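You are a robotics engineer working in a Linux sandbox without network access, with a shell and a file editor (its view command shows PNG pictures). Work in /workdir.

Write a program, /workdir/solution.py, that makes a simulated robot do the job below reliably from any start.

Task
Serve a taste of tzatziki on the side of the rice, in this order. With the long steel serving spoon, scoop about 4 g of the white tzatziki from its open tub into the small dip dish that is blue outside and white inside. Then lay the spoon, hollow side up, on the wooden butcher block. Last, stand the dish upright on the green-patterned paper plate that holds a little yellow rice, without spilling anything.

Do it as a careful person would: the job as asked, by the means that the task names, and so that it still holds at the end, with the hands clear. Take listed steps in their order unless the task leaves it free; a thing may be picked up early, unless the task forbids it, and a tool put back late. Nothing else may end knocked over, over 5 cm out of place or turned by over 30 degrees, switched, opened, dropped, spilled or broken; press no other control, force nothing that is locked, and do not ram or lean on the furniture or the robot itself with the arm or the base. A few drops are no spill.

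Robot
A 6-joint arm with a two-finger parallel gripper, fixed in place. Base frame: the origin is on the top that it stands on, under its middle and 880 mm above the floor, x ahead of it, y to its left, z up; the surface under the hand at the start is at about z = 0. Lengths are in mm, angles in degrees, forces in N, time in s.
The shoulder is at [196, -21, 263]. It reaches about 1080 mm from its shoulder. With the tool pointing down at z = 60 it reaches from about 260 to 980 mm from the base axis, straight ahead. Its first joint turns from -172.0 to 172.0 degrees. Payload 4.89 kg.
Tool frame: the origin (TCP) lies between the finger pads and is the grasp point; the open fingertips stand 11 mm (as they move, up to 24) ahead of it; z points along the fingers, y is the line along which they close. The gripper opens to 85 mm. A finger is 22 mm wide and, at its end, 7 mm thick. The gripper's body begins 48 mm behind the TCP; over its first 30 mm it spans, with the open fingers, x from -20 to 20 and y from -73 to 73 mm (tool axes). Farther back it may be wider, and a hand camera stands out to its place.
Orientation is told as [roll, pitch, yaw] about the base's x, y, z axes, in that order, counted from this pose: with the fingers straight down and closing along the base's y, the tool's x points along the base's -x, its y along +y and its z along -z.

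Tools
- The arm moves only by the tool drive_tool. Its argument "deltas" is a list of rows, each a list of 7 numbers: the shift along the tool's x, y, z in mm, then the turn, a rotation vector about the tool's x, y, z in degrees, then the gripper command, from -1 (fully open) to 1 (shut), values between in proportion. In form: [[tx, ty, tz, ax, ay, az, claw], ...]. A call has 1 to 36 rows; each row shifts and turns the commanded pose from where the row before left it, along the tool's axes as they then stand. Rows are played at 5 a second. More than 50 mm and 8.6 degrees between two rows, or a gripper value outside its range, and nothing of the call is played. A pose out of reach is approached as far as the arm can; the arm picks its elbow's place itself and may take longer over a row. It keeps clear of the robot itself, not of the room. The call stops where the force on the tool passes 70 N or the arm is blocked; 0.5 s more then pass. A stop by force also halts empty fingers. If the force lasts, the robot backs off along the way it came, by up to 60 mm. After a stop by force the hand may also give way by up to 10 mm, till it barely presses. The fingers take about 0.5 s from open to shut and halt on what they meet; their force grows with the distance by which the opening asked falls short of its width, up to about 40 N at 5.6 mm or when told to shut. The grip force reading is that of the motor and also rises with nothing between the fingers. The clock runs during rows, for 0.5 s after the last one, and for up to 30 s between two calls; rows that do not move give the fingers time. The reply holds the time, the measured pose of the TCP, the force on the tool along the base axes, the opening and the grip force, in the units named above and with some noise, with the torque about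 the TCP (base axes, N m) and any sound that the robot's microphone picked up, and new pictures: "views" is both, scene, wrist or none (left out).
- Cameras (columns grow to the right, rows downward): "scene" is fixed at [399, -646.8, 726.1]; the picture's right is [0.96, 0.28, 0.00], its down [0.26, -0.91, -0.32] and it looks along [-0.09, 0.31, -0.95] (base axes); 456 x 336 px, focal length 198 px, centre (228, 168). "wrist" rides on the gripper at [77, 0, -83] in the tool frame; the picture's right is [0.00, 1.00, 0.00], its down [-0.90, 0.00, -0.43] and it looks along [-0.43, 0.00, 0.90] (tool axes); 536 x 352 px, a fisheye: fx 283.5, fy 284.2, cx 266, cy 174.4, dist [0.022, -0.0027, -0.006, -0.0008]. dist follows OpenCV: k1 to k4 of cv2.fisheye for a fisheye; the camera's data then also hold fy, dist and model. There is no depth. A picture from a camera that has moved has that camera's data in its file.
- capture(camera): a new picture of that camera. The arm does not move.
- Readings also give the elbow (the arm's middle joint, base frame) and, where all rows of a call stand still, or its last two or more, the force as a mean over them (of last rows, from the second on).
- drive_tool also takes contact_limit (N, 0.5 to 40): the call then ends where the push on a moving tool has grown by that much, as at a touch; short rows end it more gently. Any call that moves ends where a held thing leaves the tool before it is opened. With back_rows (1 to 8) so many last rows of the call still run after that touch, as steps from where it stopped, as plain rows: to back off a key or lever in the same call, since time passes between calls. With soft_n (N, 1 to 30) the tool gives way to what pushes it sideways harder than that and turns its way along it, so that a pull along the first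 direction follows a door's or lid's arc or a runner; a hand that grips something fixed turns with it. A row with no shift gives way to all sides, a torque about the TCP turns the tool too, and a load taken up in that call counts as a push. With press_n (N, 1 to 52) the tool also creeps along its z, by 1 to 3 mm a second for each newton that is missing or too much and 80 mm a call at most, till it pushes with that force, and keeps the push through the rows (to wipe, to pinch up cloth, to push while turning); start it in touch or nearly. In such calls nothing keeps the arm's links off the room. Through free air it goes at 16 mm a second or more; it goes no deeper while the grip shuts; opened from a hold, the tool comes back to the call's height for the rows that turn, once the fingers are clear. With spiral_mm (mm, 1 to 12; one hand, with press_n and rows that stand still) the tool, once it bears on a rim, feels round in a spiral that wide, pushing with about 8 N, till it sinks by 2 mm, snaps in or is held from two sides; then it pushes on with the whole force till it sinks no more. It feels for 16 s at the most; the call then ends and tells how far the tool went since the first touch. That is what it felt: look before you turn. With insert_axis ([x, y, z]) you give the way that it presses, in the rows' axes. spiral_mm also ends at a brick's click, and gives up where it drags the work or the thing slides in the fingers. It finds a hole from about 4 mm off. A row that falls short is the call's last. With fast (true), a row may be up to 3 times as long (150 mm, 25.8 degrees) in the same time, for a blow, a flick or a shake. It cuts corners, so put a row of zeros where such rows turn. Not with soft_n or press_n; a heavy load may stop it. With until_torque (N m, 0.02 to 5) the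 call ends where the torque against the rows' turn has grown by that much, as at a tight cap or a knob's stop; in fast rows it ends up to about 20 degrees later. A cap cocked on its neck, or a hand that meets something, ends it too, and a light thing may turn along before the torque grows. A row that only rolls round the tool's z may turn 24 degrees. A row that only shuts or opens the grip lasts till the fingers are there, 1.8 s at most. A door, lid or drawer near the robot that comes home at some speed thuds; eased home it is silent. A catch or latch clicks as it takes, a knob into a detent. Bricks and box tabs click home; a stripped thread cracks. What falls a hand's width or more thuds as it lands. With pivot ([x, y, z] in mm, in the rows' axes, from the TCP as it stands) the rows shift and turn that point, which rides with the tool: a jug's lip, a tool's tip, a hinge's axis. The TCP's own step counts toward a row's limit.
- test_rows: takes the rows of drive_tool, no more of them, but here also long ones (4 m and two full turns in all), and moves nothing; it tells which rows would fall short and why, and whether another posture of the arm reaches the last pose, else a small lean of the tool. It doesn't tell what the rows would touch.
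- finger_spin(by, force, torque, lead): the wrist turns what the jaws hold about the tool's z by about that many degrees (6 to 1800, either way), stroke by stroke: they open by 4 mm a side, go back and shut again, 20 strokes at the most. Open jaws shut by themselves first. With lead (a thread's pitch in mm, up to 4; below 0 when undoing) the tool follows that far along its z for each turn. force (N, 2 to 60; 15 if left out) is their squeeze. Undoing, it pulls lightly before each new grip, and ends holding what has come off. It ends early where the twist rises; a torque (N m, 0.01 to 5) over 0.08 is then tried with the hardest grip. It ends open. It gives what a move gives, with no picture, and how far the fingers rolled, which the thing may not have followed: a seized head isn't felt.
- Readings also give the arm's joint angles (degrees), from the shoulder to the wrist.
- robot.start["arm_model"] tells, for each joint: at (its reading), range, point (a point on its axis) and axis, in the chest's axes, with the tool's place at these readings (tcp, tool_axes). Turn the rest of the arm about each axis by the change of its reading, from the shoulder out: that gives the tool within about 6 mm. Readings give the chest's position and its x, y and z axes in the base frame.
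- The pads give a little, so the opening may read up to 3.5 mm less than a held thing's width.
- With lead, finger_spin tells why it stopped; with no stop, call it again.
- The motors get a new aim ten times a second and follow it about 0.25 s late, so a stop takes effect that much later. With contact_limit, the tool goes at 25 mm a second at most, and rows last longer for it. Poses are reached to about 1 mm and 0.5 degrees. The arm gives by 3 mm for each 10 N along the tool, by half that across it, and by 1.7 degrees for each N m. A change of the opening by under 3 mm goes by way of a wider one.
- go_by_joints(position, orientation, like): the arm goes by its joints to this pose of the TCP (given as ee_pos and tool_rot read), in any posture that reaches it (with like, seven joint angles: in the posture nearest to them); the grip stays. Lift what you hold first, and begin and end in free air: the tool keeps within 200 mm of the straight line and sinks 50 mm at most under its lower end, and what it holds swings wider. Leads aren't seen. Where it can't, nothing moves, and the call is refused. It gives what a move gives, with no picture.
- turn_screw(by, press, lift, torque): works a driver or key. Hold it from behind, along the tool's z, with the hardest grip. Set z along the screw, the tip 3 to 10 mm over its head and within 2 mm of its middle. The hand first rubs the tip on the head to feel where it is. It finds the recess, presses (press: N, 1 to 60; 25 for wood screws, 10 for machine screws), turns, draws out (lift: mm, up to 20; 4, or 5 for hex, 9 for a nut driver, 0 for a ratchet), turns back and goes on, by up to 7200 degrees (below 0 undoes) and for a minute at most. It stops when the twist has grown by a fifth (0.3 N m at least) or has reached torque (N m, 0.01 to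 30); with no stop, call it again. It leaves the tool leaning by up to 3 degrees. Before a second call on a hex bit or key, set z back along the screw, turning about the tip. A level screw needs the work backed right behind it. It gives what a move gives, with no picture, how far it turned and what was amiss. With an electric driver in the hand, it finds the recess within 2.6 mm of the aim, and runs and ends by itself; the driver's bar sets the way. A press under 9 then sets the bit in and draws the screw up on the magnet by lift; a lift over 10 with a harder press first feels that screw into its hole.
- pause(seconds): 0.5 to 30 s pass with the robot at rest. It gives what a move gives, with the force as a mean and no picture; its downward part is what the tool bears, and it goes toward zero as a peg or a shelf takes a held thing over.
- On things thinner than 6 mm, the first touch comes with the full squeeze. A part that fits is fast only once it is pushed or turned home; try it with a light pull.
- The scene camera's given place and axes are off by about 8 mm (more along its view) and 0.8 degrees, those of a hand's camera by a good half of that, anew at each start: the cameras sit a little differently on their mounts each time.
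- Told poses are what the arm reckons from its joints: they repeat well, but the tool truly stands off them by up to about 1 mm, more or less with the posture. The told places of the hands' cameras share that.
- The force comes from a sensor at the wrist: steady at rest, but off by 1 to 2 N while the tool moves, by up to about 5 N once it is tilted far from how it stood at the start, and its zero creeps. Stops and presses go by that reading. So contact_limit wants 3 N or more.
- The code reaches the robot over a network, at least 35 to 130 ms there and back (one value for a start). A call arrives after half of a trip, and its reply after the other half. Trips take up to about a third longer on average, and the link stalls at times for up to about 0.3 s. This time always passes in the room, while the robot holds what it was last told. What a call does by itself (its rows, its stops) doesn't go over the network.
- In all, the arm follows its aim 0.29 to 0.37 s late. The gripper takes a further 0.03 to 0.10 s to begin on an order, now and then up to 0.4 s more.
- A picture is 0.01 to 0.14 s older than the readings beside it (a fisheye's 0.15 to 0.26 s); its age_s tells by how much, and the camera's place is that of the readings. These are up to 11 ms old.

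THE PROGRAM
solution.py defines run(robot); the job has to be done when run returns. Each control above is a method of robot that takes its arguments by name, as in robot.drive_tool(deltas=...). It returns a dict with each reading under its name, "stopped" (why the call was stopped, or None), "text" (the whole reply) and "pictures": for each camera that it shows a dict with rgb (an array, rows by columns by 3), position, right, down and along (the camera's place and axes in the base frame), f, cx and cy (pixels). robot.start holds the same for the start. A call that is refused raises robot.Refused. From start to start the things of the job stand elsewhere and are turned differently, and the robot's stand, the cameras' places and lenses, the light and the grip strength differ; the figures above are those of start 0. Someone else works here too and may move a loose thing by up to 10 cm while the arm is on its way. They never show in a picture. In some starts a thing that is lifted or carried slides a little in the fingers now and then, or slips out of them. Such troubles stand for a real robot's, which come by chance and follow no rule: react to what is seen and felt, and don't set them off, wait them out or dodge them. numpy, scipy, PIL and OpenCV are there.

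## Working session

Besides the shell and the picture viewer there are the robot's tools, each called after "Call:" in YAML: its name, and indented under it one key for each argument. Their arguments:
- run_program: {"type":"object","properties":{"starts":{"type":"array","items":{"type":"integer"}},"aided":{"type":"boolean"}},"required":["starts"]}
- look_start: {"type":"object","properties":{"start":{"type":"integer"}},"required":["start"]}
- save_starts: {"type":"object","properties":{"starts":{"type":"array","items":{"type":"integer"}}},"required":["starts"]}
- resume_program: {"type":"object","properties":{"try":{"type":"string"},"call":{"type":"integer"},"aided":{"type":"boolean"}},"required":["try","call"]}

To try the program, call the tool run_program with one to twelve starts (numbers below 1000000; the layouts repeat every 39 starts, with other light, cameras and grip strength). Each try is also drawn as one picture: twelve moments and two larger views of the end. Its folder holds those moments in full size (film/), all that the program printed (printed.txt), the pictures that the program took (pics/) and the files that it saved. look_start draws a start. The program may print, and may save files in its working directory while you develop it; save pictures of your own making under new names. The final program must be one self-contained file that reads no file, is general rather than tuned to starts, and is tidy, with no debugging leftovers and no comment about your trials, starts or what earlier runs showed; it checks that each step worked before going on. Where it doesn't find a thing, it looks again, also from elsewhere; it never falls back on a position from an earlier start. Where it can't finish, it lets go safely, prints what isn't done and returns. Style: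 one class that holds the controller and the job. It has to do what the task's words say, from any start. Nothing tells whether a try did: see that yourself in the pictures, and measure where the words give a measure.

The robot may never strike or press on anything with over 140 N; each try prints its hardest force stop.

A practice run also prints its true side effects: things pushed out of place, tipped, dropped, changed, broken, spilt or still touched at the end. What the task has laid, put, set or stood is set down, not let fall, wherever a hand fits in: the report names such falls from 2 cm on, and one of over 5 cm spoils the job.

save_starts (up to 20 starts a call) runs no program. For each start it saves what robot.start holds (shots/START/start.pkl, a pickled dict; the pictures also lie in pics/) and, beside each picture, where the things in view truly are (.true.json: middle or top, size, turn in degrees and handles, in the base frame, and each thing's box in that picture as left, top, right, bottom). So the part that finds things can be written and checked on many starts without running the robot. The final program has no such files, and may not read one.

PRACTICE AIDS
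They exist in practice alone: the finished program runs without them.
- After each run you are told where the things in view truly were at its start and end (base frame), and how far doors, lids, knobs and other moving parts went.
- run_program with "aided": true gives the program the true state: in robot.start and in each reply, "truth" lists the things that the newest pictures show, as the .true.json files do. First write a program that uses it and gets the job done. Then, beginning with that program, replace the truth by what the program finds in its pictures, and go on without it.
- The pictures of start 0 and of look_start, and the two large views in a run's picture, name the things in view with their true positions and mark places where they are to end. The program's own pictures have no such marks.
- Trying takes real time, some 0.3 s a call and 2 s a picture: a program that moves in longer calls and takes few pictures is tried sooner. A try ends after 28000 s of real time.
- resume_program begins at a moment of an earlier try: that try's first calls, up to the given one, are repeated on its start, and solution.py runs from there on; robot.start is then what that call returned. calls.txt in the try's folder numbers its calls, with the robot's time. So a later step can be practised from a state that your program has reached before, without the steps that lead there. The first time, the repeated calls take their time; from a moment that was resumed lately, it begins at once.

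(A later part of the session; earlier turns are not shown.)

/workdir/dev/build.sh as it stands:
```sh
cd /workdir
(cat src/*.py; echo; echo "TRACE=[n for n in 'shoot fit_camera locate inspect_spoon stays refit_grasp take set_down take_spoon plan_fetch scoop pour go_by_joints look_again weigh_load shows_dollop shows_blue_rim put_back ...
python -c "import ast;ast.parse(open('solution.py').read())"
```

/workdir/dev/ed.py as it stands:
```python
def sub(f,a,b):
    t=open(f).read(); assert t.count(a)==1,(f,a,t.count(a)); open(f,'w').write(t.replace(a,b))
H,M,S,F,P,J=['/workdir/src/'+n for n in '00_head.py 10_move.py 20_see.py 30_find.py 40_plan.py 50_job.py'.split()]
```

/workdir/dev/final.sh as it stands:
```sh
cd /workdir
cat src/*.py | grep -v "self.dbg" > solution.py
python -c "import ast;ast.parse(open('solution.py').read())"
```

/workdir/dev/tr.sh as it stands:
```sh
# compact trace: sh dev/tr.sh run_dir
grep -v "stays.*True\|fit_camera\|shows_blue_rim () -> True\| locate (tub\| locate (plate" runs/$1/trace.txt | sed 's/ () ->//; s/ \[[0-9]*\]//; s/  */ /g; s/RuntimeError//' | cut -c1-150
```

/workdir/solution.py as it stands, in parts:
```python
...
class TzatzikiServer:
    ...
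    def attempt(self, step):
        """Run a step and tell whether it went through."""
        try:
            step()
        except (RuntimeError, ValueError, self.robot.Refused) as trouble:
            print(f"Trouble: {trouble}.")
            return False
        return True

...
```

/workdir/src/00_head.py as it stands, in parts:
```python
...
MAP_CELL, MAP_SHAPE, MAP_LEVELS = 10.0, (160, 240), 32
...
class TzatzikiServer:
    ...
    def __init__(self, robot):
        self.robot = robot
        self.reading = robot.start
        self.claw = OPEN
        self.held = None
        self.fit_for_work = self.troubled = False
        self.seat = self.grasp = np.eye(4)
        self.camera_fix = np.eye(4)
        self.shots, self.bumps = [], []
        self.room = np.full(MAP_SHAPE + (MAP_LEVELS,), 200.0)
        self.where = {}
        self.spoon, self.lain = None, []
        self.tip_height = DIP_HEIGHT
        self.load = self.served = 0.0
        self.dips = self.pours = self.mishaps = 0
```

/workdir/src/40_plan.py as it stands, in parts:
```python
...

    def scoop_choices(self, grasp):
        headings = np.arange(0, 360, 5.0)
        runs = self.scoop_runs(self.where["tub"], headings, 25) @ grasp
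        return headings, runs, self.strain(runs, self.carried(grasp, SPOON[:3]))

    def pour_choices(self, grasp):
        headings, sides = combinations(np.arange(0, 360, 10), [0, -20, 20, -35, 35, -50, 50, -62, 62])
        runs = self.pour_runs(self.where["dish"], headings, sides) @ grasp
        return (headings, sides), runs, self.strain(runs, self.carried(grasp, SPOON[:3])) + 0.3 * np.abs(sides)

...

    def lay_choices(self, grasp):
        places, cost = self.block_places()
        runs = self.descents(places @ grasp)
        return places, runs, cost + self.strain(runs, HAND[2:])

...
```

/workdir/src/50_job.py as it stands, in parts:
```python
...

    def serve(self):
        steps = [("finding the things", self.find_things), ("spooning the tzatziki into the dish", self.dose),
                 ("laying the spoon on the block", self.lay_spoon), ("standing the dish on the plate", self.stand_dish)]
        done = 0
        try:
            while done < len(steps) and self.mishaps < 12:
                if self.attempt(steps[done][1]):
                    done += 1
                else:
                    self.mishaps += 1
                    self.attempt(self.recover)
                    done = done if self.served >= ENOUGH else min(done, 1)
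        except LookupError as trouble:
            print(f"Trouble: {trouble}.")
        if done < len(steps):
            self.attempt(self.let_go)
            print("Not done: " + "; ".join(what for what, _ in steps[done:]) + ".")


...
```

Call:
run_program:
  starts: [152,179,275,2]
  aided: true

```text
start 152: the program ran to its end; ended at 150 s after 85 calls; force stops 0; side effects: spilled 4 ml or g; serving spoon is still touched; something was spilt; picture: runs/038_start152/film.png
truly, at the start (base frame, mm): serving spoon middle [467.0, 258.0, 11.0], turned 5.0 degrees; tzatziki tub middle [321.0, -154.0, 34.0], turned 129.0 degrees; dip dish middle [176.0, -310.0, 15.0], turned 103.0 degrees; butcher block middle [751.0, -172.0, 30.0], turned 180.0 degrees; paper plate middle [720.0, -295.0, 73.0], turned 180.0 degrees; pita wedge middle [800.0, -160.0, 91.0]; tzatziki tub lid middle [315.0, 50.0, 5.0], turned 180.0 degrees; paper bowl middle [514.0, -379.0, 81.0], turned -180.0 degrees; pita wedge middle [852.0, -202.0, 91.0]; kefta kebab middle [900.0, -99.0, 105.0], turned 160.0 degrees
truly, at the end (base frame, mm): serving spoon middle [636.0, 201.0, 131.0], turned 150.0 degrees; tzatziki tub middle [321.0, -154.0, 34.0], turned 129.0 degrees; dip dish middle [176.0, -310.0, 15.0], turned 103.0 degrees; butcher block middle [751.0, -172.0, 30.0], turned 180.0 degrees; paper plate middle [720.0, -295.0, 73.0], turned 180.0 degrees; kefta kebab middle [916.0, -69.0, 105.0], turned 161.0 degrees; kefta kebab middle [900.0, -99.0, 105.0], turned 160.0 degrees; pita wedge middle [800.0, -160.0, 91.0]; tzatziki tub lid middle [315.0, 50.0, 5.0], turned 180.0 degrees; serving platter middle [913.0, -116.0, 73.0], turned -180.0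 degrees; kefta kebab middle [893.0, -135.0, 106.0], turned 160.0 degrees; kefta kebab middle [955.0, -100.0, 93.0], turned 70.0 degrees; pita wedge middle [852.0, -202.0, 91.0]
load 4.4983207630072775
load2 4.2445568005536645
[('serving spoon', {'centre': [636.0, 201.0, 131.0], 'size': [268.0, 57.0, 21.0], 'yaw': 150.0, 'tilt': 11, 'foot_top_z': [95.0, 167.0], 'handles': [[668.0, 183.0, 137.0]]}), ('tzatziki tub', {'centre': [321.0, -154.0, 34.0], 'size': [110.0, 110.0, 67.0], 'yaw': 129.0, 'tilt': 0, 'foot_top_z': [0.0, 67.0]}), ('tzatziki tub lid', {'centre': [315.0, 50.0, 5.0], 'size': [118.0, 118.0, 10.0], 'yaw': 180.0, 'tilt': 0, 'foot_top_z': [0.0, 10.0]})]

start 179: the program ran to its end; ended at 110 s after 61 calls; force stops 0; side effects: none; picture: runs/038_start179/film.png
truly, at the start (base frame, mm): serving spoon middle [372.0, -730.0, 11.0], turned 176.0 degrees; tzatziki tub middle [821.0, -654.0, 34.0], turned -9.0 degrees; dip dish middle [929.0, -371.0, 15.0], turned -163.0 degrees; butcher block middle [510.0, -266.0, 30.0], turned -45.0 degrees; paper plate middle [619.0, -201.0, 73.0], turned -45.0 degrees; kefta kebab middle [321.0, -223.0, 105.0], turned -64.0 degrees; kefta kebab middle [353.0, -213.0, 105.0], turned -65.0 degrees; kefta kebab middle [384.0, -192.0, 106.0], turned -65.0 degrees; pita wedge middle [466.0, -240.0, 91.0]; serving platter middle [356.0, -191.0, 73.0], turned -45.0 degrees; kefta kebab middle [315.0, -173.0, 93.0], turned -155.0 degrees
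truly, at the end (base frame, mm): serving spoon middle [387.0, -801.0, 11.0], turned -163.0 degrees; tzatziki tub middle [821.0, -654.0, 34.0], turned -9.0 degrees; dip dish middle [929.0, -371.0, 15.0], turned -163.0 degrees; butcher block middle [510.0, -266.0, 30.0], turned -45.0 degrees; paper plate middle [619.0, -201.0, 73.0], turned -45.0 degrees
last):
  File "solution.py", line 1358, in run
    else: s.serve()
          ~~~~~~~^^
  File "solution.py", line 1308, in _serve
    s.find_things(); s.take_spoon(); home=s.spoon.copy()
                     ~~~~~~~~~~~~^^
  File "solution.py", line 1335, in g
    r=f(self,*a,**k)
  File "solution.py", line 1118, in take_spoon
    self.take("spoon", runs[self.approach(runs, direct)], 30)
    ~~~~~~~~~^^^^^^^^^^^^^^^^^^^^^^^^^^^^^^^^^^^^^^^^^^^^^^^^
  File "solution.py", line 1335, in g
    r=f(self,*a,**k)
  File "solution.py", line 1068, in take
    raise RuntimeError(f"the {name} is " + ("hemmed in" if blocked else "not where it was seen"))
RuntimeError: the spoon is not where it was seen

start 275: the program ran to its end; ended at 156 s after 88 calls; force stops 0; side effects: serving spoon is still touched; something was spilt; picture: runs/038_start275/film.png
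truly, at the start (base frame, mm): serving spoon middle [582.0, 220.0, 11.0], turned 82.0 degrees; tzatziki tub middle [393.0, -134.0, 34.0], turned 83.0 degrees; dip dish middle [224.0, -381.0, 15.0], turned 30.0 degrees; butcher block middle [801.0, -222.0, 30.0], turned 180.0 degrees; paper plate middle [770.0, -345.0, 73.0], turned 180.0 degrees; pepper shaker middle [335.0, -340.0, 44.0], turned -150.0 degrees; salt shaker middle [325.0, -425.0, 44.0], turned 180.0 degrees; paper bowl middle [564.0, -429.0, 81.0], turned -180.0 degrees; tzatziki tub lid middle [365.0, 0.0, 5.0], turned 180.0 degrees; plastic fork middle [190.0, -60.0, 6.0], turned -96.0 degrees
truly, at the end (base frame, mm): serving spoon middle [591.0, 158.0, 132.0], turned 91.0 degrees; tzatziki tub middle [393.0, -134.0, 34.0], turned 83.0 degrees; dip dish middle [224.0, -381.0, 15.0], turned 30.0 degrees; butcher block middle [801.0, -222.0, 30.0], turned 180.0 degrees; paper plate middle [770.0, -345.0, 73.0], turned 180.0 degrees; tzatziki tub lid middle [365.0, 0.0, 5.0], turned 180.0 degrees; pita wedge middle [850.0, -210.0, 91.0]
load 0.0
load2 1.7313060306419592
[('serving spoon', {'centre': [591.0, 158.0, 132.0], 'size': [268.0, 57.0, 21.0], 'yaw': 91.0, 'tilt': 8, 'foot_top_z': [102.0, 162.0], 'handles': [[591.0, 121.0, 137.0]]}), ('tzatziki tub', {'centre': [393.0, -134.0, 34.0], 'size': [110.0, 110.0, 67.0], 'yaw': 83.0, 'tilt': 0, 'foot_top_z': [0.0, 67.0]}), ('tzatziki tub lid', {'centre': [365.0, 0.0, 5.0], 'size': [118.0, 118.0, 10.0], 'yaw': 180.0, 'tilt': 0, 'foot_top_z': [0.0, 10.0]})]

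start 2: the program ran to its end; ended at 151 s after 85 calls; force stops 0; side effects: spilled 4 ml or g; serving spoon is still touched; something was spilt; picture: runs/038_start2/film.png
truly, at the start (base frame, mm): serving spoon middle [582.0, 220.0, 11.0], turned 82.0 degrees; tzatziki tub middle [393.0, -134.0, 34.0], turned 83.0 degrees; dip dish middle [224.0, -381.0, 15.0], turned 30.0 degrees; butcher block middle [801.0, -222.0, 30.0], turned 180.0 degrees; paper plate middle [770.0, -345.0, 73.0], turned 180.0 degrees; pepper shaker middle [335.0, -340.0, 44.0], turned -150.0 degrees; paper bowl middle [564.0, -429.0, 81.0], turned -180.0 degrees; salt shaker middle [325.0, -425.0, 44.0], turned 180.0 degrees; tzatziki tub lid middle [365.0, 0.0, 5.0], turned 180.0 degrees
truly, at the end (base frame, mm): serving spoon middle [591.0, 158.0, 132.0], turned 90.0 degrees; tzatziki tub middle [393.0, -134.0, 34.0], turned 83.0 degrees; dip dish middle [224.0, -381.0, 15.0], turned 30.0 degrees; butcher block middle [801.0, -222.0, 30.0], turned 180.0 degrees; paper plate middle [770.0, -345.0, 73.0], turned 180.0 degrees; tzatziki tub lid middle [365.0, 0.0, 5.0], turned 180.0 degrees; pita wedge middle [850.0, -210.0, 91.0]
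load 3.5379446497499036
load2 4.4983207630072775
[('serving spoon', {'centre': [591.0, 158.0, 132.0], 'size': [268.0, 57.0, 21.0], 'yaw': 90.0, 'tilt': 8, 'foot_top_z': [102.0, 162.0], 'handles': [[591.0, 121.0, 136.0]]}), ('tzatziki tub', {'centre': [393.0, -134.0, 34.0], 'size': [110.0, 110.0, 67.0], 'yaw': 83.0, 'tilt': 0, 'foot_top_z': [0.0, 67.0]}), ('tzatziki tub lid', {'centre': [365.0, 0.0, 5.0], 'size': [118.0, 118.0, 10.0], 'yaw': 180.0, 'tilt': 0, 'foot_top_z': [0.0, 10.0]})]
```

```bash
cd /workdir; sh dev/tr.sh 038_start275;  sh dev/tr.sh 038_start2 | tail -12; sh dev/tr.sh 038_start179 | tail -4
```

```text
55.0 locate (dish) -> (,) ([224.0, -381.3, 0.0],0.81) w 85.2 
92.6 inspect_spoon True (<582 222 0|82>,0.37,-2.06) w 85.2 
114.0 take (spoon,30) -> w 11.3 
115.5 take_spoon w 11.3 
122.5 refit_grasp ([2.6, -0.4, -1.2, 9.9, -1.0, 5.7],0.66) w 11.3 
124.5 refit_grasp ([0.6, -0.2, 0.2, 0.2, 0.2, -0.0],0.69) w 11.3 
131.5 refit_grasp ([-2.4, 0.1, -2.4, 1.3, 0.2, -2.2],0.60) w 11.3 
131.5 weigh_load 2.03 (17.50,0.64) w 11.3 
134.3 refit_grasp ([0.4, -0.6, -0.1, 0.6, 0.2, -0.0],0.62) w 11.3 
136.6 scoop (4.00) -> w 11.3 
141.5 refit_grasp ([-0.3, 0.3, -0.1, 5.4, -0.1, -1.1],0.55) w 11.3 
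143.6 refit_grasp ([-0.1, -0.0, -0.0, 0.2, -0.1, 0.0],0.56) w 11.3 
143.6 weigh_load 1.73 (16.50,0.68) w 11.3 
53.9 locate (dish) -> (,) ([223.5, -381.9, 0.0],0.83) w 85.2 
91.8 inspect_spoon True (<582 222 0|82>,0.38,-0.39) w 85.2 
112.7 take (spoon,30) -> w 11.1 
114.2 take_spoon w 11.1 
121.2 refit_grasp ([-0.2, 0.0, -0.1, 0.5, 0.0, -0.4],0.61) w 11.1 
123.3 refit_grasp ([0.7, 0.0, -0.1, 0.2, -0.1, 1.2],0.67) w 11.1 
130.3 refit_grasp ([-0.2, 0.0, 0.1, -0.0, 0.0, -0.2],0.63) w 11.1 
130.3 weigh_load 3.54 (21.50,0.70) w 11.1 
130.3 scoop (4.00) -> w 11.1 
136.1 refit_grasp ([-0.2, 0.1, -0.1, 0.0, 0.2, -1.7],0.55) w 11.1 
138.2 refit_grasp ([-0.2, 0.1, -0.2, -0.0, -0.1, -0.2],0.59) w 11.1 
138.2 weigh_load 4.50 (23.50,0.84) w 11.1 
89.9 inspect_spoon True (<370 -730 0|175>,0.42,-1.63) w 85.2 
107.4 stays (spoon) -> False (0.12,10.18) w 30.0 
110.0 take !! ('the spoon is not where it was seen')
110.0 take_spoon !! ('the spoon is not where it was seen')
```

```bash
cd /workdir; python - <<'E'
exec(open('dev/ed.py').read())
sub(J,"except (RuntimeError, ValueError, self.robot.Refused) as trouble:","except (RuntimeError, ValueError, cv2.error, self.robot.Refused) as trouble:")
E
sh dev/final.sh; wc solution.py; awk 'length>120' solution.py; python - <<'E'
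import ast,re
src=open('/workdir/solution.py').read(); t=ast.parse(src)
names=[n.name for n in ast.walk(t) if isinstance(n,ast.FunctionDef)]
for n in names:
    if len(re.findall(r'\b'+n+r'\b',src))<2: print('unused def',n)
for n in t.body:
    if isinstance(n,ast.Assign):
        for x in ast.walk(n.targets[0]):
            if isinstance(x,ast.Name) and len(re.findall(r'\b'+x.id+r'\b',src))<2: print('unused const',x.id)
for a in set(re.findall(r'self\.(\w+)',src)):
    if len(re.findall(r'\b'+a+r'\b',src))<2: print('attr',a)
# unused locals
for f in ast.walk(t):
    if isinstance(f,ast.FunctionDef):
        st={x.id for x in ast.walk(f) if isinstance(x,ast.Name) and isinstance(x.ctx,ast.Store)}|{a.arg for a in f.args.args}
        ld={x.id for x in ast.walk(f) if isinstance(x,ast.Name) and isinstance(x.ctx,ast.Load)}
        u=st-ld-{'_','self'}
        if u: print(f.name,u)
init=[f for f in ast.walk(t) if isinstance(f,ast.FunctionDef) and f.name=='__init__'][0]
ia={x.attr for x in ast.walk(init) if isinstance(x,ast.Attribute) and isinstance(x.ctx,ast.Store)}
al={x.attr for x in ast.walk(t) if isinstance(x,ast.Attribute) and isinstance(x.ctx,ast.Store)}
print('not in init',al-ia)
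print([f.name for f in ast.walk(t) if isinstance(f,ast.FunctionDef) and not ast.get_docstring(f)])
E
```

```text
 1291  8150 69018 solution.py
unused def __init__
not in init {'relief', 'block', 'free_wood', 'heights', 'wooden'}
['wrap', 'length', 'run', '__init__', 'pose', 'wait', 'set_claw', 'go_by_joints', 'brightness', 'scoop_choices', 'pour_choices', 'lay_choices', 'serve', 'correction', 'misfit', 'mean', 'match', 'poses', 'slips', 'score', 'possible']
```

```bash
cd /workdir; python - <<'E'
exec(open('dev/ed.py').read())
sub(H,"""        self.room = np.full(MAP_SHAPE + (MAP_LEVELS,), 200.0)
""","""        self.block = self.wooden = self.free_wood = np.zeros(MAP_SHAPE, bool)
        self.heights = self.relief = np.zeros(MAP_SHAPE)
        self.room = np.full(MAP_SHAPE + (MAP_LEVELS,), 200.0)
""") if 'self.room = np.full' in open(H).read() else sub(M,"""        self.room = np.full(MAP_SHAPE + (MAP_LEVELS,), 200.0)
""","""        self.block = self.wooden = self.free_wood = np.zeros(MAP_SHAPE, bool)
        self.heights = self.relief = np.zeros(MAP_SHAPE)
        self.room = np.full(MAP_SHAPE + (MAP_LEVELS,), 200.0)
""")
sub(P,"""    def scoop_choices(self, grasp):
""",'''    def scoop_choices(self, grasp):
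        """Headings for scooping with this grasp, the tool's runs for them, and their cost."""
''')
sub(P,"""    def pour_choices(self, grasp):
""",'''    def pour_choices(self, grasp):
        """Headings and sides for pouring with this grasp, the tool's runs for them, and their cost."""
''')
sub(P,"""    def lay_choices(self, grasp):
""",'''    def lay_choices(self, grasp):
        """Places on the block for the spoon in this grasp, the tool's runs to them, and their cost."""
''')
sub(J,"""    def serve(self):
""",'''    def serve(self):
        """Do the steps in their order, going over one again after a mishap."""
''')
E
sh dev/build.sh
```

```text
(no output)
```

Call:
run_program:
  starts: [397,399,400,401,403,404,406,407,408,410,411,412]

```text
start 397: the program ran to its end; ended at 246 s after 129 calls; force stops 0; side effects: none; picture: runs/039_start397/film.png
truly, at the start (base frame, mm): serving spoon middle [979.0, 450.0, 11.0], turned 62.0 degrees; tzatziki tub middle [605.0, 767.0, 34.0], turned -56.0 degrees; dip dish middle [436.0, 852.0, 15.0], turned 41.0 degrees; butcher block middle [266.0, 510.0, 30.0], turned 45.0 degrees; paper plate middle [202.0, 619.0, 73.0], turned 45.0 degrees; pita wedge middle [126.0, 461.0, 89.0]; pita wedge middle [174.0, 460.0, 91.0]; pita wedge middle [241.0, 466.0, 91.0]; kefta kebab middle [193.0, 384.0, 106.0], turned 25.0 degrees; kefta kebab middle [134.0, 313.0, 93.0], turned -65.0 degrees; paper bowl middle [288.0, 824.0, 81.0], turned 45.0 degrees; kefta kebab middle [213.0, 353.0, 105.0], turned 25.0 degrees; kefta kebab middle [173.0, 315.0, 93.0], turned -65.0 degrees; serving platter middle [192.0, 356.0, 73.0], turned 45.0 degrees; kefta kebab middle [223.0, 321.0, 105.0],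 turned 26.0 degrees
truly, at the end (base frame, mm): serving spoon middle [411.0, 543.0, 71.0], turned -90.0 degrees; tzatziki tub middle [605.0, 767.0, 34.0], turned -56.0 degrees; dip dish middle [171.0, 600.0, 78.0], turned 70.0 degrees; butcher block middle [266.0, 510.0, 30.0], turned 45.0 degrees; paper plate middle [201.0, 619.0, 72.0], turned 45.0 degrees; pita wedge middle [241.0, 466.0, 91.0]; pita wedge middle [174.0, 460.0, 91.0]; pita wedge middle [126.0, 461.0, 89.0]; kefta kebab middle [193.0, 384.0, 106.0], turned 25.0 degrees; kefta kebab middle [214.0, 353.0, 105.0], turned 25.0 degrees; serving platter middle [192.0, 356.0, 73.0], turned 45.0 degrees; paper bowl middle [288.0, 824.0, 81.0], turned 45.0 degrees; kefta kebab middle [173.0, 314.0, 93.0], turned -65.0 degrees; kefta kebab middle [223.0, 321.0, 105.0], turned 26.0 degrees; kefta kebab middle [134.0, 313.0, 93.0], turned -65.0 degrees

start 399: the program ran to its end; ended at 344 s after 190 calls; force stops 0; side effects: none; picture: runs/039_start399/film.png
truly, at the start (base frame, mm): serving spoon middle [585.0, 153.0, 11.0], turned -24.0 degrees; tzatziki tub middle [311.0, -171.0, 34.0], turned -159.0 degrees; dip dish middle [170.0, -336.0, 15.0], turned -179.0 degrees; butcher block middle [751.0, -222.0, 30.0], turned 180.0 degrees; paper plate middle [720.0, -345.0, 73.0], turned 180.0 degrees; salt shaker middle [275.0, -425.0, 44.0], turned 180.0 degrees; pepper shaker middle [285.0, -340.0, 44.0], turned -150.0 degrees; paper bowl middle [514.0, -429.0, 81.0], turned -180.0 degrees
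truly, at the end (base frame, mm): serving spoon middle [623.0, -117.0, 71.0], turned -134.0 degrees; tzatziki tub middle [311.0, -171.0, 34.0], turned -159.0 degrees; dip dish middle [756.0, -355.0, 78.0], turned 146.0 degrees; butcher block middle [751.0, -222.0, 30.0], turned -180.0 degrees; paper plate middle [720.0, -346.0, 72.0], turned -180.0 degrees; pita wedge middle [885.0, -286.0, 89.0]; pita wedge middle [852.0, -252.0, 91.0]; pita wedge middle [801.0, -209.0, 91.0]; paper bowl middle [514.0, -429.0, 81.0], turned -180.0 degrees; kefta kebab middle [893.0, -185.0, 106.0], turned 160.0 degrees; kefta kebab middle [900.0, -148.0, 105.0], turned 160.0 degrees; serving platter middle [913.0, -166.0, 73.0], turned -180.0 degrees; kefta kebab middle [956.0, -150.0, 93.0], turned 70.0 degrees; kefta kebab middle [984.0, -177.0, 93.0], turned 70.0 degrees; kefta kebab middle [916.0, -119.0, 105.0], turned 161.0 degrees

start 400: the program ran to its end; ended at 337 s after 201 calls; force stops 0; side effects: oil dish was dropped, not set down; dip dish was let fall 13 cm into its place; picture: runs/039_start400/film.png
truly, at the start (base frame, mm): serving spoon middle [192.0, 554.0, 11.0], turned 93.0 degrees; tzatziki tub middle [343.0, 118.0, 34.0], turned 62.0 degrees; dip dish middle [408.0, -110.0, 15.0], turned -162.0 degrees; butcher block middle [724.0, 409.0, 30.0], turned -135.0 degrees; paper plate middle [789.0, 300.0, 73.0], turned -135.0 degrees; tzatziki tub lid middle [258.0, 258.0, 5.0], turned -135.0 degrees; pepper shaker middle [477.0, -4.0, 44.0], turned -105.0 degrees; plastic fork middle [177.0, 92.0, 6.0], turned -51.0 degrees; salt shaker middle [530.0, -71.0, 44.0], turned -135.0 degrees; paper bowl middle [702.0, 95.0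, 81.0], turned -135.0 degrees
truly, at the end (base frame, mm): serving spoon middle [562.0, 425.0, 71.0], turned -104.0 degrees; tzatziki tub middle [343.0, 118.0, 34.0], turned 62.0 degrees; dip dish middle [799.0, 313.0, 78.0], turned -144.0 degrees; butcher block middle [724.0, 409.0, 30.0], turned -135.0 degrees; paper plate middle [789.0, 298.0, 71.0], turned -135.0 degrees; salt shaker middle [530.0, -71.0, 44.0], turned -135.0 degrees; lid middle [233.0, -375.0, 282.0], turned -125.0 degrees; olive oil bottle middle [233.0, -375.0, 144.0], turned -125.0 degrees; pepper shaker middle [477.0, -4.0, 44.0], turned -105.0 degrees
Trouble: the dish slipped out of the fingers.
Trouble: the dish is not to be found.
Not done: standing the dish on the plate.

start 401: the program ran to its end; ended at 359 s after 198 calls; force stops 0; side effects: none; picture: runs/039_start401/film.png
truly, at the start (base frame, mm): serving spoon middle [466.0, 219.0, 11.0], turned -130.0 degrees; tzatziki tub middle [401.0, -182.0, 34.0], turned -87.0 degrees; dip dish middle [220.0, -379.0, 15.0], turned 76.0 degrees; butcher block middle [801.0, -222.0, 30.0], turned 180.0 degrees; paper plate middle [770.0, -345.0, 73.0], turned 180.0 degrees; tzatziki tub lid middle [365.0, 0.0, 5.0], turned 180.0 degrees; plastic fork middle [190.0, -60.0, 6.0], turned -96.0 degrees
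truly, at the end (base frame, mm): serving spoon middle [683.0, -119.0, 71.0], turned -135.0 degrees; tzatziki tub middle [401.0, -182.0, 34.0], turned -87.0 degrees; dip dish middle [805.0, -358.0, 78.0], turned 73.0 degrees; butcher block middle [801.0, -223.0, 30.0], turned 180.0 degrees; paper plate middle [770.0, -346.0, 72.0], turned -180.0 degrees; pita wedge middle [935.0, -286.0, 89.0]; pita wedge middle [902.0, -252.0, 91.0]; pita wedge middle [850.0, -209.0, 91.0]; paper bowl middle [564.0, -429.0, 81.0], turned -180.0 degrees; kefta kebab middle [943.0, -185.0, 106.0], turned 160.0 degrees; kefta kebab middle [950.0, -148.0, 105.0], turned 160.0 degrees; serving platter middle [963.0, -166.0, 73.0], turned 180.0 degrees; kefta kebab middle [1005.0, -150.0, 93.0], turned 70.0 degrees; kefta kebab middle [1034.0, -177.0, 93.0], turned 70.0 degrees; kefta kebab middle [965.0, -119.0, 105.0], turned 161.0 degrees
Trouble: the dish is not where it was seen.

start 403: the program ran to its end; ended at 317 s after 172 calls; force stops 0; side effects: none; picture: runs/039_start403/film.png
truly, at the start (base frame, mm): serving spoon middle [403.0, 283.0, 11.0], turned 131.0 degrees; tzatziki tub middle [216.0, -247.0, 34.0], turned 88.0 degrees; dip dish middle [420.0, -300.0, 15.0], turned 180.0 degrees; butcher block middle [801.0, -222.0, 30.0], turned 180.0 degrees; paper plate middle [770.0, -345.0, 73.0], turned 180.0 degrees; tzatziki tub lid middle [365.0, 0.0, 5.0], turned 180.0 degrees
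truly, at the end (base frame, mm): serving spoon middle [683.0, -117.0, 71.0], turned -135.0 degrees; tzatziki tub middle [216.0, -247.0, 34.0], turned 88.0 degrees; dip dish middle [805.0, -352.0, 78.0], turned -151.0 degrees; butcher block middle [801.0, -223.0, 30.0], turned -180.0 degrees; paper plate middle [770.0, -346.0, 72.0], turned -180.0 degrees; pita wedge middle [850.0, -209.0, 91.0]; pita wedge middle [902.0, -252.0, 91.0]; pita wedge middle [935.0, -287.0, 89.0]; kefta kebab middle [943.0, -185.0, 106.0], turned 160.0 degrees; kefta kebab middle [950.0, -148.0, 105.0], turned 160.0 degrees; serving platter middle [963.0, -166.0, 73.0], turned 180.0 degrees; kefta kebab middle [1005.0, -150.0, 93.0], turned 70.0 degrees; kefta kebab middle [965.0, -119.0, 105.0], turned 161.0 degrees; paper bowl middle [564.0, -429.0, 81.0], turned -180.0 degrees; kefta kebab middle [1034.0, -177.0, 93.0], turned 70.0 degrees
Trouble: the spoon slipped out of the fingers.
Trouble: the spoon slipped out of the fingers.

start 404: the program ran to its end; ended at 243 s after 129 calls; force stops 0; side effects: none; picture: runs/039_start404/film.png
truly, at the start (base frame, mm): serving spoon middle [269.0, 620.0, 11.0], turned -68.0 degrees; tzatziki tub middle [337.0, 113.0, 34.0], turned 128.0 degrees; dip dish middle [434.0, -114.0, 15.0], turned 111.0 degrees; butcher block middle [724.0, 409.0, 30.0], turned -135.0 degrees; paper plate middle [789.0, 301.0, 73.0], turned -135.0 degrees; tzatziki tub lid middle [258.0, 258.0, 5.0], turned -135.0 degrees
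truly, at the end (base frame, mm): serving spoon middle [563.0, 348.0, 71.0], turned 105.0 degrees; tzatziki tub middle [337.0, 113.0, 34.0], turned 128.0 degrees; dip dish middle [822.0, 319.0, 78.0], turned 112.0 degrees; butcher block middle [724.0, 409.0, 30.0], turned -135.0 degrees; paper plate middle [789.0, 300.0, 72.0], turned -135.0 degrees; pita wedge middle [864.0, 459.0, 89.0]; pita wedge middle [816.0, 460.0, 91.0]; pita wedge middle [749.0, 453.0, 91.0]; paper bowl middle [702.0, 95.0, 81.0], turned -135.0 degrees; kefta kebab middle [797.0, 536.0, 106.0], turned -155.0 degrees; kefta kebab middle [776.0, 567.0, 105.0], turned -155.0 degrees; serving platter middle [798.0, 563.0, 73.0], turned -135.0 degrees; kefta kebab middle [817.0, 605.0, 93.0], turned 115.0 degrees; kefta kebab middle [856.0, 606.0, 93.0], turned 115.0 degrees; kefta kebab middle [767.0, 599.0, 105.0], turned -154.0 degrees

start 406: the program ran to its end; ended at 270 s after 148 calls; force stops 0; side effects: none; picture: runs/039_start406/film.png
truly, at the start (base frame, mm): serving spoon middle [403.0, 262.0, 11.0], turned 112.0 degrees; tzatziki tub middle [376.0, -168.0, 34.0], turned 54.0 degrees; dip dish middle [245.0, -317.0, 15.0], turned -99.0 degrees; butcher block middle [801.0, -222.0, 30.0], turned 180.0 degrees; paper plate middle [770.0, -345.0, 73.0], turned 180.0 degrees; paper bowl middle [564.0, -429.0, 81.0], turned -180.0 degrees; salt shaker middle [325.0, -425.0, 44.0], turned 180.0 degrees; pepper shaker middle [335.0, -340.0, 44.0], turned -150.0 degrees
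truly, at the end (base frame, mm): serving spoon middle [678.0, -124.0, 71.0], turned 45.0 degrees; tzatziki tub middle [376.0, -168.0, 34.0], turned 55.0 degrees; dip dish middle [807.0, -356.0, 78.0], turned -128.0 degrees; butcher block middle [801.0, -223.0, 30.0], turned -180.0 degrees; paper plate middle [770.0, -346.0, 72.0], turned -180.0 degrees; pita wedge middle [902.0, -252.0, 91.0]; pita wedge middle [935.0, -287.0, 89.0]; pita wedge middle [850.0, -209.0, 91.0]; paper bowl middle [564.0, -429.0, 81.0], turned -180.0 degrees; kefta kebab middle [943.0, -185.0, 106.0], turned 160.0 degrees; kefta kebab middle [950.0, -148.0, 105.0], turned 160.0 degrees; serving platter middle [963.0, -166.0, 73.0], turned 180.0 degrees; kefta kebab middle [1005.0, -150.0, 93.0], turned 70.0 degrees; kefta kebab middle [1034.0, -177.0, 93.0], turned 70.0 degrees; kefta kebab middle [965.0, -119.0, 105.0], turned 161.0 degrees
Trouble: the spoon slipped out of the fingers.

start 407: the program ran to its end; ended at 250 s after 129 calls; force stops 0; side effects: none; picture: runs/039_start407/film.png
truly, at the start (base frame, mm): serving spoon middle [259.0, 618.0, 11.0], turned -153.0 degrees; tzatziki tub middle [354.0, 143.0, 34.0], turned -95.0 degrees; dip dish middle [426.0, -95.0, 15.0], turned 111.0 degrees; butcher block middle [724.0, 409.0, 30.0], turned -135.0 degrees; paper plate middle [789.0, 300.0, 73.0], turned -135.0 degrees; paper bowl middle [702.0, 95.0, 81.0], turned -135.0 degrees; salt shaker middle [530.0, -71.0, 44.0], turned -135.0 degrees; pepper shaker middle [477.0, -4.0, 44.0], turned -105.0 degrees
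truly, at the end (base frame, mm): serving spoon middle [561.0, 424.0, 71.0], turned -105.0 degrees; tzatziki tub middle [354.0, 143.0, 34.0], turned -95.0 degrees; dip dish middle [822.0, 316.0, 78.0], turned 95.0 degrees; butcher block middle [724.0, 409.0, 30.0], turned -135.0 degrees; paper plate middle [789.0, 300.0, 72.0], turned -135.0 degrees; pita wedge middle [816.0, 460.0, 91.0]; pita wedge middle [864.0, 459.0, 89.0]; pita wedge middle [749.0, 453.0, 91.0]; paper bowl middle [702.0, 95.0, 81.0], turned -135.0 degrees; kefta kebab middle [797.0, 536.0, 106.0], turned -155.0 degrees; kefta kebab middle [776.0, 567.0, 105.0], turned -155.0 degrees; serving platter middle [798.0, 563.0, 73.0], turned -135.0 degrees; kefta kebab middle [817.0, 605.0, 93.0], turned 115.0 degrees; kefta kebab middle [856.0, 606.0, 93.0], turned 115.0 degrees; kefta kebab middle [767.0, 598.0, 105.0], turned -154.0 degrees

start 408: the program ran to its end; ended at 352 s after 202 calls; force stops 0; side effects: none; picture: runs/039_start408/film.png
truly, at the start (base frame, mm): serving spoon middle [390.0, -853.0, 11.0], turned 128.0 degrees; tzatziki tub middle [750.0, -598.0, 34.0], turned -174.0 degrees; dip dish middle [835.0, -481.0, 15.0], turned -45.0 degrees; butcher block middle [510.0, -266.0, 30.0], turned -45.0 degrees; paper plate middle [619.0, -201.0, 73.0], turned -45.0 degrees; pita wedge middle [461.0, -126.0, 89.0]; pita wedge middle [460.0, -174.0, 91.0]; kefta kebab middle [384.0, -192.0, 106.0], turned -65.0 degrees; kefta kebab middle [313.0, -134.0, 93.0], turned -155.0 degrees; pita wedge middle [466.0, -240.0, 91.0]; kefta kebab middle [315.0, -173.0, 93.0], turned -155.0 degrees; kefta kebab middle [353.0, -213.0, 105.0], turned -65.0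 degrees; serving platter middle [356.0, -191.0, 73.0], turned -45.0 degrees; kefta kebab middle [321.0, -223.0, 105.0], turned -64.0 degrees
truly, at the end (base frame, mm): serving spoon middle [539.0, -421.0, 71.0], turned 180.0 degrees; tzatziki tub middle [750.0, -598.0, 34.0], turned -174.0 degrees; dip dish middle [603.0, -168.0, 78.0], turned -45.0 degrees; butcher block middle [510.0, -266.0, 30.0], turned -45.0 degrees; paper plate middle [619.0, -201.0, 72.0], turned -45.0 degrees; pita wedge middle [460.0, -174.0, 91.0]; pita wedge middle [466.0, -240.0, 91.0]; pita wedge middle [461.0, -126.0, 89.0]; kefta kebab middle [384.0, -192.0, 106.0], turned -65.0 degrees; kefta kebab middle [353.0, -213.0, 105.0], turned -65.0 degrees; serving platter middle [356.0, -191.0, 73.0], turned -45.0 degrees; kefta kebab middle [315.0, -173.0, 93.0], turned -155.0 degrees; kefta kebab middle [321.0, -223.0, 105.0], turned -64.0 degrees; kefta kebab middle [313.0, -134.0, 93.0], turned -155.0 degrees; paper bowl middle [824.0, -288.0, 81.0], turned -45.0 degrees
Trouble: the dish slipped out of the fingers.
Trouble: the dish slipped out of the fingers.

start 410: the program ran to its end; ended at 230 s after 129 calls; force stops 0; side effects: none; picture: runs/039_start410/film.png
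truly, at the start (base frame, mm): serving spoon middle [293.0, 299.0, 11.0], turned 158.0 degrees; tzatziki tub middle [321.0, -136.0, 34.0], turned -179.0 degrees; dip dish middle [191.0, -263.0, 15.0], turned -28.0 degrees; butcher block middle [801.0, -172.0, 30.0], turned 180.0 degrees; paper plate middle [770.0, -295.0, 73.0], turned 180.0 degrees; paper bowl middle [564.0, -379.0, 81.0], turned -180.0 degrees; salt shaker middle [325.0, -375.0, 44.0], turned 180.0 degrees; pepper shaker middle [335.0, -290.0, 44.0], turned -150.0 degrees
truly, at the end (base frame, mm): serving spoon middle [684.0, -58.0, 71.0], turned -135.0 degrees; tzatziki tub middle [321.0, -136.0, 34.0], turned -179.0 degrees; dip dish middle [805.0, -300.0, 78.0], turned 119.0 degrees; butcher block middle [801.0, -173.0, 30.0], turned 180.0 degrees; paper plate middle [770.0, -296.0, 72.0], turned -180.0 degrees; pita wedge middle [850.0, -160.0, 91.0]; pita wedge middle [902.0, -202.0, 91.0]; pita wedge middle [935.0, -237.0, 89.0]; kefta kebab middle [942.0, -135.0, 106.0], turned 160.0 degrees; kefta kebab middle [950.0, -98.0, 105.0], turned 160.0 degrees; serving platter middle [963.0, -116.0, 73.0], turned -180.0 degrees; kefta kebab middle [1005.0, -100.0, 93.0], turned 70.0 degrees; kefta kebab middle [965.0, -69.0, 105.0], turned 161.0 degrees; kefta kebab middle [1034.0, -127.0, 93.0], turned 70.0 degrees; paper bowl middle [564.0, -379.0, 81.0], turned -180.0 degrees

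start 411: the program ran to its end; ended at 316 s after 170 calls; force stops 0; side effects: none; picture: runs/039_start411/film.png
truly, at the start (base frame, mm): serving spoon middle [437.0, -853.0, 11.0], turned 76.0 degrees; tzatziki tub middle [801.0, -596.0, 34.0], turned -102.0 degrees; dip dish middle [856.0, -443.0, 15.0], turned -44.0 degrees; butcher block middle [510.0, -266.0, 30.0], turned -45.0 degrees; paper plate middle [619.0, -201.0, 73.0], turned -45.0 degrees; kefta kebab middle [321.0, -223.0, 105.0], turned -64.0 degrees; kefta kebab middle [353.0, -213.0, 105.0], turned -65.0 degrees; kefta kebab middle [384.0, -192.0, 106.0], turned -65.0 degrees; kefta kebab middle [315.0, -173.0, 93.0], turned -155.0 degrees; serving platter middle [356.0, -191.0, 73.0], turned -45.0 degrees; pita wedge middle [466.0, -240.0, 91.0]; kefta kebab middle [313.0, -134.0, 93.0], turned -155.0 degrees; pita wedge middle [460.0, -174.0, 91.0]; pita wedge middle [461.0, -126.0, 89.0]
truly, at the end (base frame, mm): serving spoon middle [492.0, -419.0, 71.0], turned 0.0 degrees; tzatziki tub middle [801.0, -596.0, 34.0], turned -102.0 degrees; dip dish middle [600.0, -172.0, 78.0], turned -15.0 degrees; butcher block middle [510.0, -266.0, 30.0], turned -45.0 degrees; paper plate middle [619.0, -201.0, 72.0], turned -45.0 degrees; pita wedge middle [466.0, -240.0, 91.0]; pita wedge middle [460.0, -174.0, 91.0]; pita wedge middle [461.0, -126.0, 89.0]; kefta kebab middle [384.0, -192.0, 106.0], turned -65.0 degrees; kefta kebab middle [353.0, -213.0, 105.0], turned -65.0 degrees; serving platter middle [356.0, -191.0, 73.0], turned -45.0 degrees; kefta kebab middle [315.0, -173.0, 93.0], turned -155.0 degrees; kefta kebab middle [321.0, -223.0, 105.0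], turned -64.0 degrees; kefta kebab middle [313.0, -134.0, 93.0], turned -155.0 degrees; paper bowl middle [824.0, -288.0, 81.0], turned -45.0 degrees

start 412: the program ran to its end; ended at 350 s after 175 calls; force stops 0; side effects: none; picture: runs/039_start412/film.png
truly, at the start (base frame, mm): serving spoon middle [614.0, 161.0, 11.0], turned 172.0 degrees; tzatziki tub middle [391.0, -186.0, 34.0], turned -38.0 degrees; dip dish middle [228.0, -423.0, 15.0], turned 116.0 degrees; butcher block middle [801.0, -222.0, 30.0], turned 180.0 degrees; paper plate middle [770.0, -345.0, 73.0], turned 180.0 degrees; tzatziki tub lid middle [365.0, 0.0, 5.0], turned 180.0 degrees
truly, at the end (base frame, mm): serving spoon middle [690.0, -110.0, 71.0], turned -135.0 degrees; tzatziki tub middle [391.0, -186.0, 34.0], turned -38.0 degrees; dip dish middle [806.0, -354.0, 78.0], turned 118.0 degrees; butcher block middle [801.0, -223.0, 30.0], turned -180.0 degrees; paper plate middle [770.0, -346.0, 72.0], turned -180.0 degrees; pita wedge middle [935.0, -286.0, 89.0]; pita wedge middle [902.0, -252.0, 91.0]; pita wedge middle [851.0, -209.0, 91.0]; paper bowl middle [564.0, -429.0, 81.0], turned -180.0 degrees; kefta kebab middle [943.0, -185.0, 106.0], turned 160.0 degrees; kefta kebab middle [950.0, -148.0, 105.0], turned 160.0 degrees; serving platter middle [963.0, -166.0, 73.0], turned -180.0 degrees; kefta kebab middle [1006.0, -150.0, 93.0], turned 70.0 degrees; kefta kebab middle [1034.0, -177.0, 93.0], turned 70.0 degrees; kefta kebab middle [966.0, -119.0, 105.0], turned 161.0 degrees
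Trouble: the spoon slipped out of the fingers.
Trouble: the spoon slipped out of the fingers.
```

```bash
cd /workdir; for s in 400 408 403 412 401 399; do echo == $s; sh dev/tr.sh 039_start$s | grep -v "refit_grasp"; done
```

```text
== 400
61.3 locate (dish) -> (,) ([407.7, -110.5, 0.0],0.80) w 85.3 
103.1 inspect_spoon True (<193 555 0|93>,0.39,-2.87) w 85.3 
126.9 take (spoon,30) -> w 11.7 
128.5 take_spoon w 11.7 
145.9 weigh_load 4.24 (23.00,0.78) w 11.7 
145.9 scoop (4.00) -> w 11.7 
152.7 weigh_load 4.76 (24.00,0.84) w 11.2 
165.4 weigh_load 0.00 (14.50,0.40) w 11.2 
165.4 pour (200.00,20.00) w 11.2 
183.8 set_down w 31.7 
195.8 inspect_spoon True (<561 421 60|-104>,0.39,-0.43) w 85.3 
215.1 locate (dish) -> (,) ([408.0, -110.0, 0.0],0.81) w 85.3 
215.1 shows_dollop True (28.50,0.76) w 85.3 
233.2 take (dish,20) -> w 3.9 
245.6 shows_blue_rim False 0.01 w 85.3 
247.6 shows_blue_rim False 0.02 w 85.3 
265.4 look_again (0) -> (,,,) w 85.3 
296.9 look_again (1) -> (,,,) w 85.3 
325.1 look_again (2) -> (,,,) w 85.3 
336.7 locate !! LookupError('the dish is not to be found')
== 408
56.1 locate (dish) -> (,) ([834.6, -480.4, 0.0],0.81) w 85.1 
97.3 inspect_spoon True (<388 -851 0|128>,0.42,-0.49) w 85.1 
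97.3 plan_fetch (<-9 0 29|-0>,28.00,<320 -600 0|120>) w 85.1 
120.7 take (spoon,28.00) -> w 11.7 
133.5 set_down w 32.3 
133.5 move_spoon w 32.3 
143.7 inspect_spoon True (<320 -602 0|120>,0.39,-0.40) w 31.9 
169.0 take (spoon,30) -> w 11.2 
170.6 take_spoon w 11.2 
186.9 weigh_load 4.24 (23.00,0.85) w 10.8 
186.9 scoop (4.00) -> w 10.8 
198.4 weigh_load 4.00 (22.50,0.78) w 10.8 
210.7 weigh_load 0.00 (37.00,0.59) w 10.8 
210.7 pour (40.00,20.00) w 10.8 
228.2 set_down w 30.4 
236.8 inspect_spoon True (<537 -422 60|179>,0.37,1.86) w 85.1 
250.2 locate (dish) -> (,) ([834.5, -480.4, 0.0],0.81) w 85.1 
250.2 shows_dollop True (28.00,0.81) w 85.1 
268.6 take !! ('the dish slipped out of the fingers')
285.6 locate (dish) -> (,) ([836.2, -479.9, 0.0],0.81) w 85.1 
285.6 shows_dollop True (27.50,0.77) w 85.1 
304.0 take !! ('the dish slipped out of the fingers')
319.4 locate (dish) -> (,) ([839.7, -479.0, 0.0],0.82) w 85.1 
319.4 shows_dollop True (27.50,0.71) w 85.1 
336.9 take (dish,20) -> w 4.4 
352.2 set_down w 16.1 
== 403
54.5 locate (dish) -> (,) ([419.5, -299.8, 0.0],0.82) w 85.1 
98.7 inspect_spoon True (<401 286 0|131>,0.36,-1.77) w 85.1 
121.4 take (spoon,30) -> w 11.6 
122.9 take_spoon w 11.6 
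125.2 scoop !! ('the spoon slipped out of the fingers')
141.3 inspect_spoon True (<445 231 2|138>,0.42,17.32) w 85.1 
141.3 plan_fetch (<-1 0 34|180>,28.00,<440 240 0|150>) w 85.1 
170.8 take (spoon,28.00) -> w 10.4 
172.6 move_spoon !! ('the spoon slipped out of the fingers')
172.6 take_spoon !! ('the spoon slipped out of the fingers')
185.6 inspect_spoon True (<445 234 0|147>,0.44,2.11) w 85.1 
207.6 take (spoon,30) -> w 11.6 
209.1 take_spoon w 11.6 
225.4 weigh_load 4.24 (23.00,0.74) w 11.6 
225.4 scoop (4.00) -> w 11.6 
232.6 weigh_load 4.00 (22.50,0.79) w 11.6 
244.9 weigh_load 0.00 (37.50,0.54) w 11.6 
244.9 pour (200.00,0.00) w 11.6 
259.9 set_down w 31.2 
268.8 inspect_spoon True (<680 -119 60|-134>,0.43,0.10) w 85.1 
282.5 locate (dish) -> (,) ([419.5, -299.8, 0.0],0.82) w 85.1 
282.5 shows_dollop True (29.50,0.77) w 85.1 
300.4 take (dish,20) -> w 5.1 
316.8 set_down w 16.7 
== 412
57.5 locate (dish) -> (,) ([227.8, -422.5, 0.0],0.78) w 85.1 
102.0 inspect_spoon True (<610 163 0|172>,0.43,0.03) w 85.1 
128.5 take (spoon,30) -> w 11.6 
130.1 take_spoon !! ('the spoon slipped out of the fingers')
145.2 inspect_spoon True (<620 166 0|175>,0.45,1.17) w 85.1 
171.8 take (spoon,30) -> w 11.6 
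173.9 take_spoon !! ('the spoon slipped out of the fingers')
189.5 inspect_spoon True (<626 167 0|176>,0.43,0.16) w 85.1 
216.7 take (spoon,30) -> w 11.6 
218.3 take_spoon w 11.6 
234.6 weigh_load 2.91 (20.00,0.73) w 11.6 
245.2 weigh_load 4.24 (23.00,0.68) w 11.6 
245.2 scoop (4.00) -> w 11.6 
253.4 weigh_load 4.00 (22.50,0.64) w 11.6 
266.0 weigh_load 0.00 (36.50,0.52) w 11.6 
266.0 pour (130.00,0.00) w 11.6 
284.6 set_down w 31.2 
294.1 inspect_spoon True (<687 -112 60|-135>,0.41,1.44) w 85.1 
310.6 locate (dish) -> (,) ([227.9, -422.7, 0.0],0.82) w 85.1 
310.6 shows_dollop True (32.00,0.79) w 85.1 
330.6 take (dish,20) -> w 4.8 
349.7 set_down w 16.0 
== 401
52.9 locate (dish) -> (,) ([219.9, -379.1, 0.0],0.83) w 85.2 
95.2 inspect_spoon True (<464 218 0|-130>,0.40,-2.23) w 85.2 
118.9 take (spoon,30) -> w 12.1 
120.5 take_spoon w 12.1 
135.6 weigh_load 2.91 (20.00,0.66) w 11.5 
146.2 weigh_load 3.54 (21.50,0.73) w 11.5 
146.2 scoop (4.00) -> w 11.5 
155.1 stays (dish) -> False (0.14,2.12) w 11.5 
177.7 set_down w 31.3 
177.7 put_back w 31.3 
188.1 locate (dish) -> (,) ([219.9, -379.1, 0.0],0.82) w 85.2 
188.1 pour !! ('the dish is not where it was seen')
201.4 inspect_spoon True (<465 220 0|-129>,0.39,1.27) w 85.2 
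223.5 take (spoon,30) -> w 11.5 
225.1 take_spoon w 11.5 
240.3 weigh_load 5.91 (26.00,0.73) w 11.5 
250.6 weigh_load 6.88 (27.50,0.64) w 11.5 
261.4 weigh_load 3.76 (22.00,0.72) w 11.5 
261.4 scoop (4.00) -> w 11.5 
268.4 weigh_load 4.76 (24.00,0.78) w 11.5 
280.9 weigh_load 0.00 (31.50,0.46) w 11.5 
280.9 pour (220.00,0.00) w 11.5 
298.6 set_down w 31.3 
307.6 inspect_spoon True (<681 -120 60|-134>,0.40,0.59) w 85.2 
322.6 locate (dish) -> (,) ([219.9, -379.2, 0.0],0.83) w 85.2 
322.6 shows_dollop True (30.50,0.76) w 85.2 
341.6 take (dish,20) -> w 5.3 
359.3 set_down w 16.7 
== 399
48.4 locate (dish) -> (,) ([169.9, -336.6, 0.0],0.80) w 85.2 
90.6 inspect_spoon True (<584 154 0|-24>,0.33,1.50) w 85.2 
116.2 take (spoon,30) -> w 11.6 
117.7 take_spoon w 11.6 
133.9 weigh_load 2.72 (19.50,0.71) w 11.6 
144.4 weigh_load 1.59 (16.00,0.65) w 11.6 
155.0 weigh_load 5.91 (26.00,0.76) w 11.6 
159.9 scoop (4.00) -> w 11.6 
175.9 set_down w 31.2 
175.9 put_back w 31.2 
184.5 inspect_spoon True (<585 155 0|-23>,0.41,-2.19) w 31.2 
207.9 take (spoon,30) -> w 11.6 
209.4 take_spoon w 11.6 
226.2 weigh_load 6.88 (27.50,0.75) w 11.6 
236.3 weigh_load 5.91 (26.00,0.74) w 11.6 
246.7 weigh_load 4.00 (22.50,0.78) w 11.6 
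246.7 scoop (4.00) -> w 11.6 
253.7 weigh_load 4.24 (23.00,0.79) w 11.6 
266.0 weigh_load 0.00 (37.50,0.63) w 11.6 
266.0 pour (200.00,20.00) w 11.6 
282.0 set_down w 31.2 
291.4 inspect_spoon True (<622 -119 60|-134>,0.41,2.89) w 85.2 
307.1 locate (dish) -> (,) ([170.2, -336.7, 0.0],0.84) w 85.2 
307.1 shows_dollop True (30.00,0.77) w 85.2 
327.1 take (dish,20) -> w 4.8 
344.0 set_down w 16.0 
```

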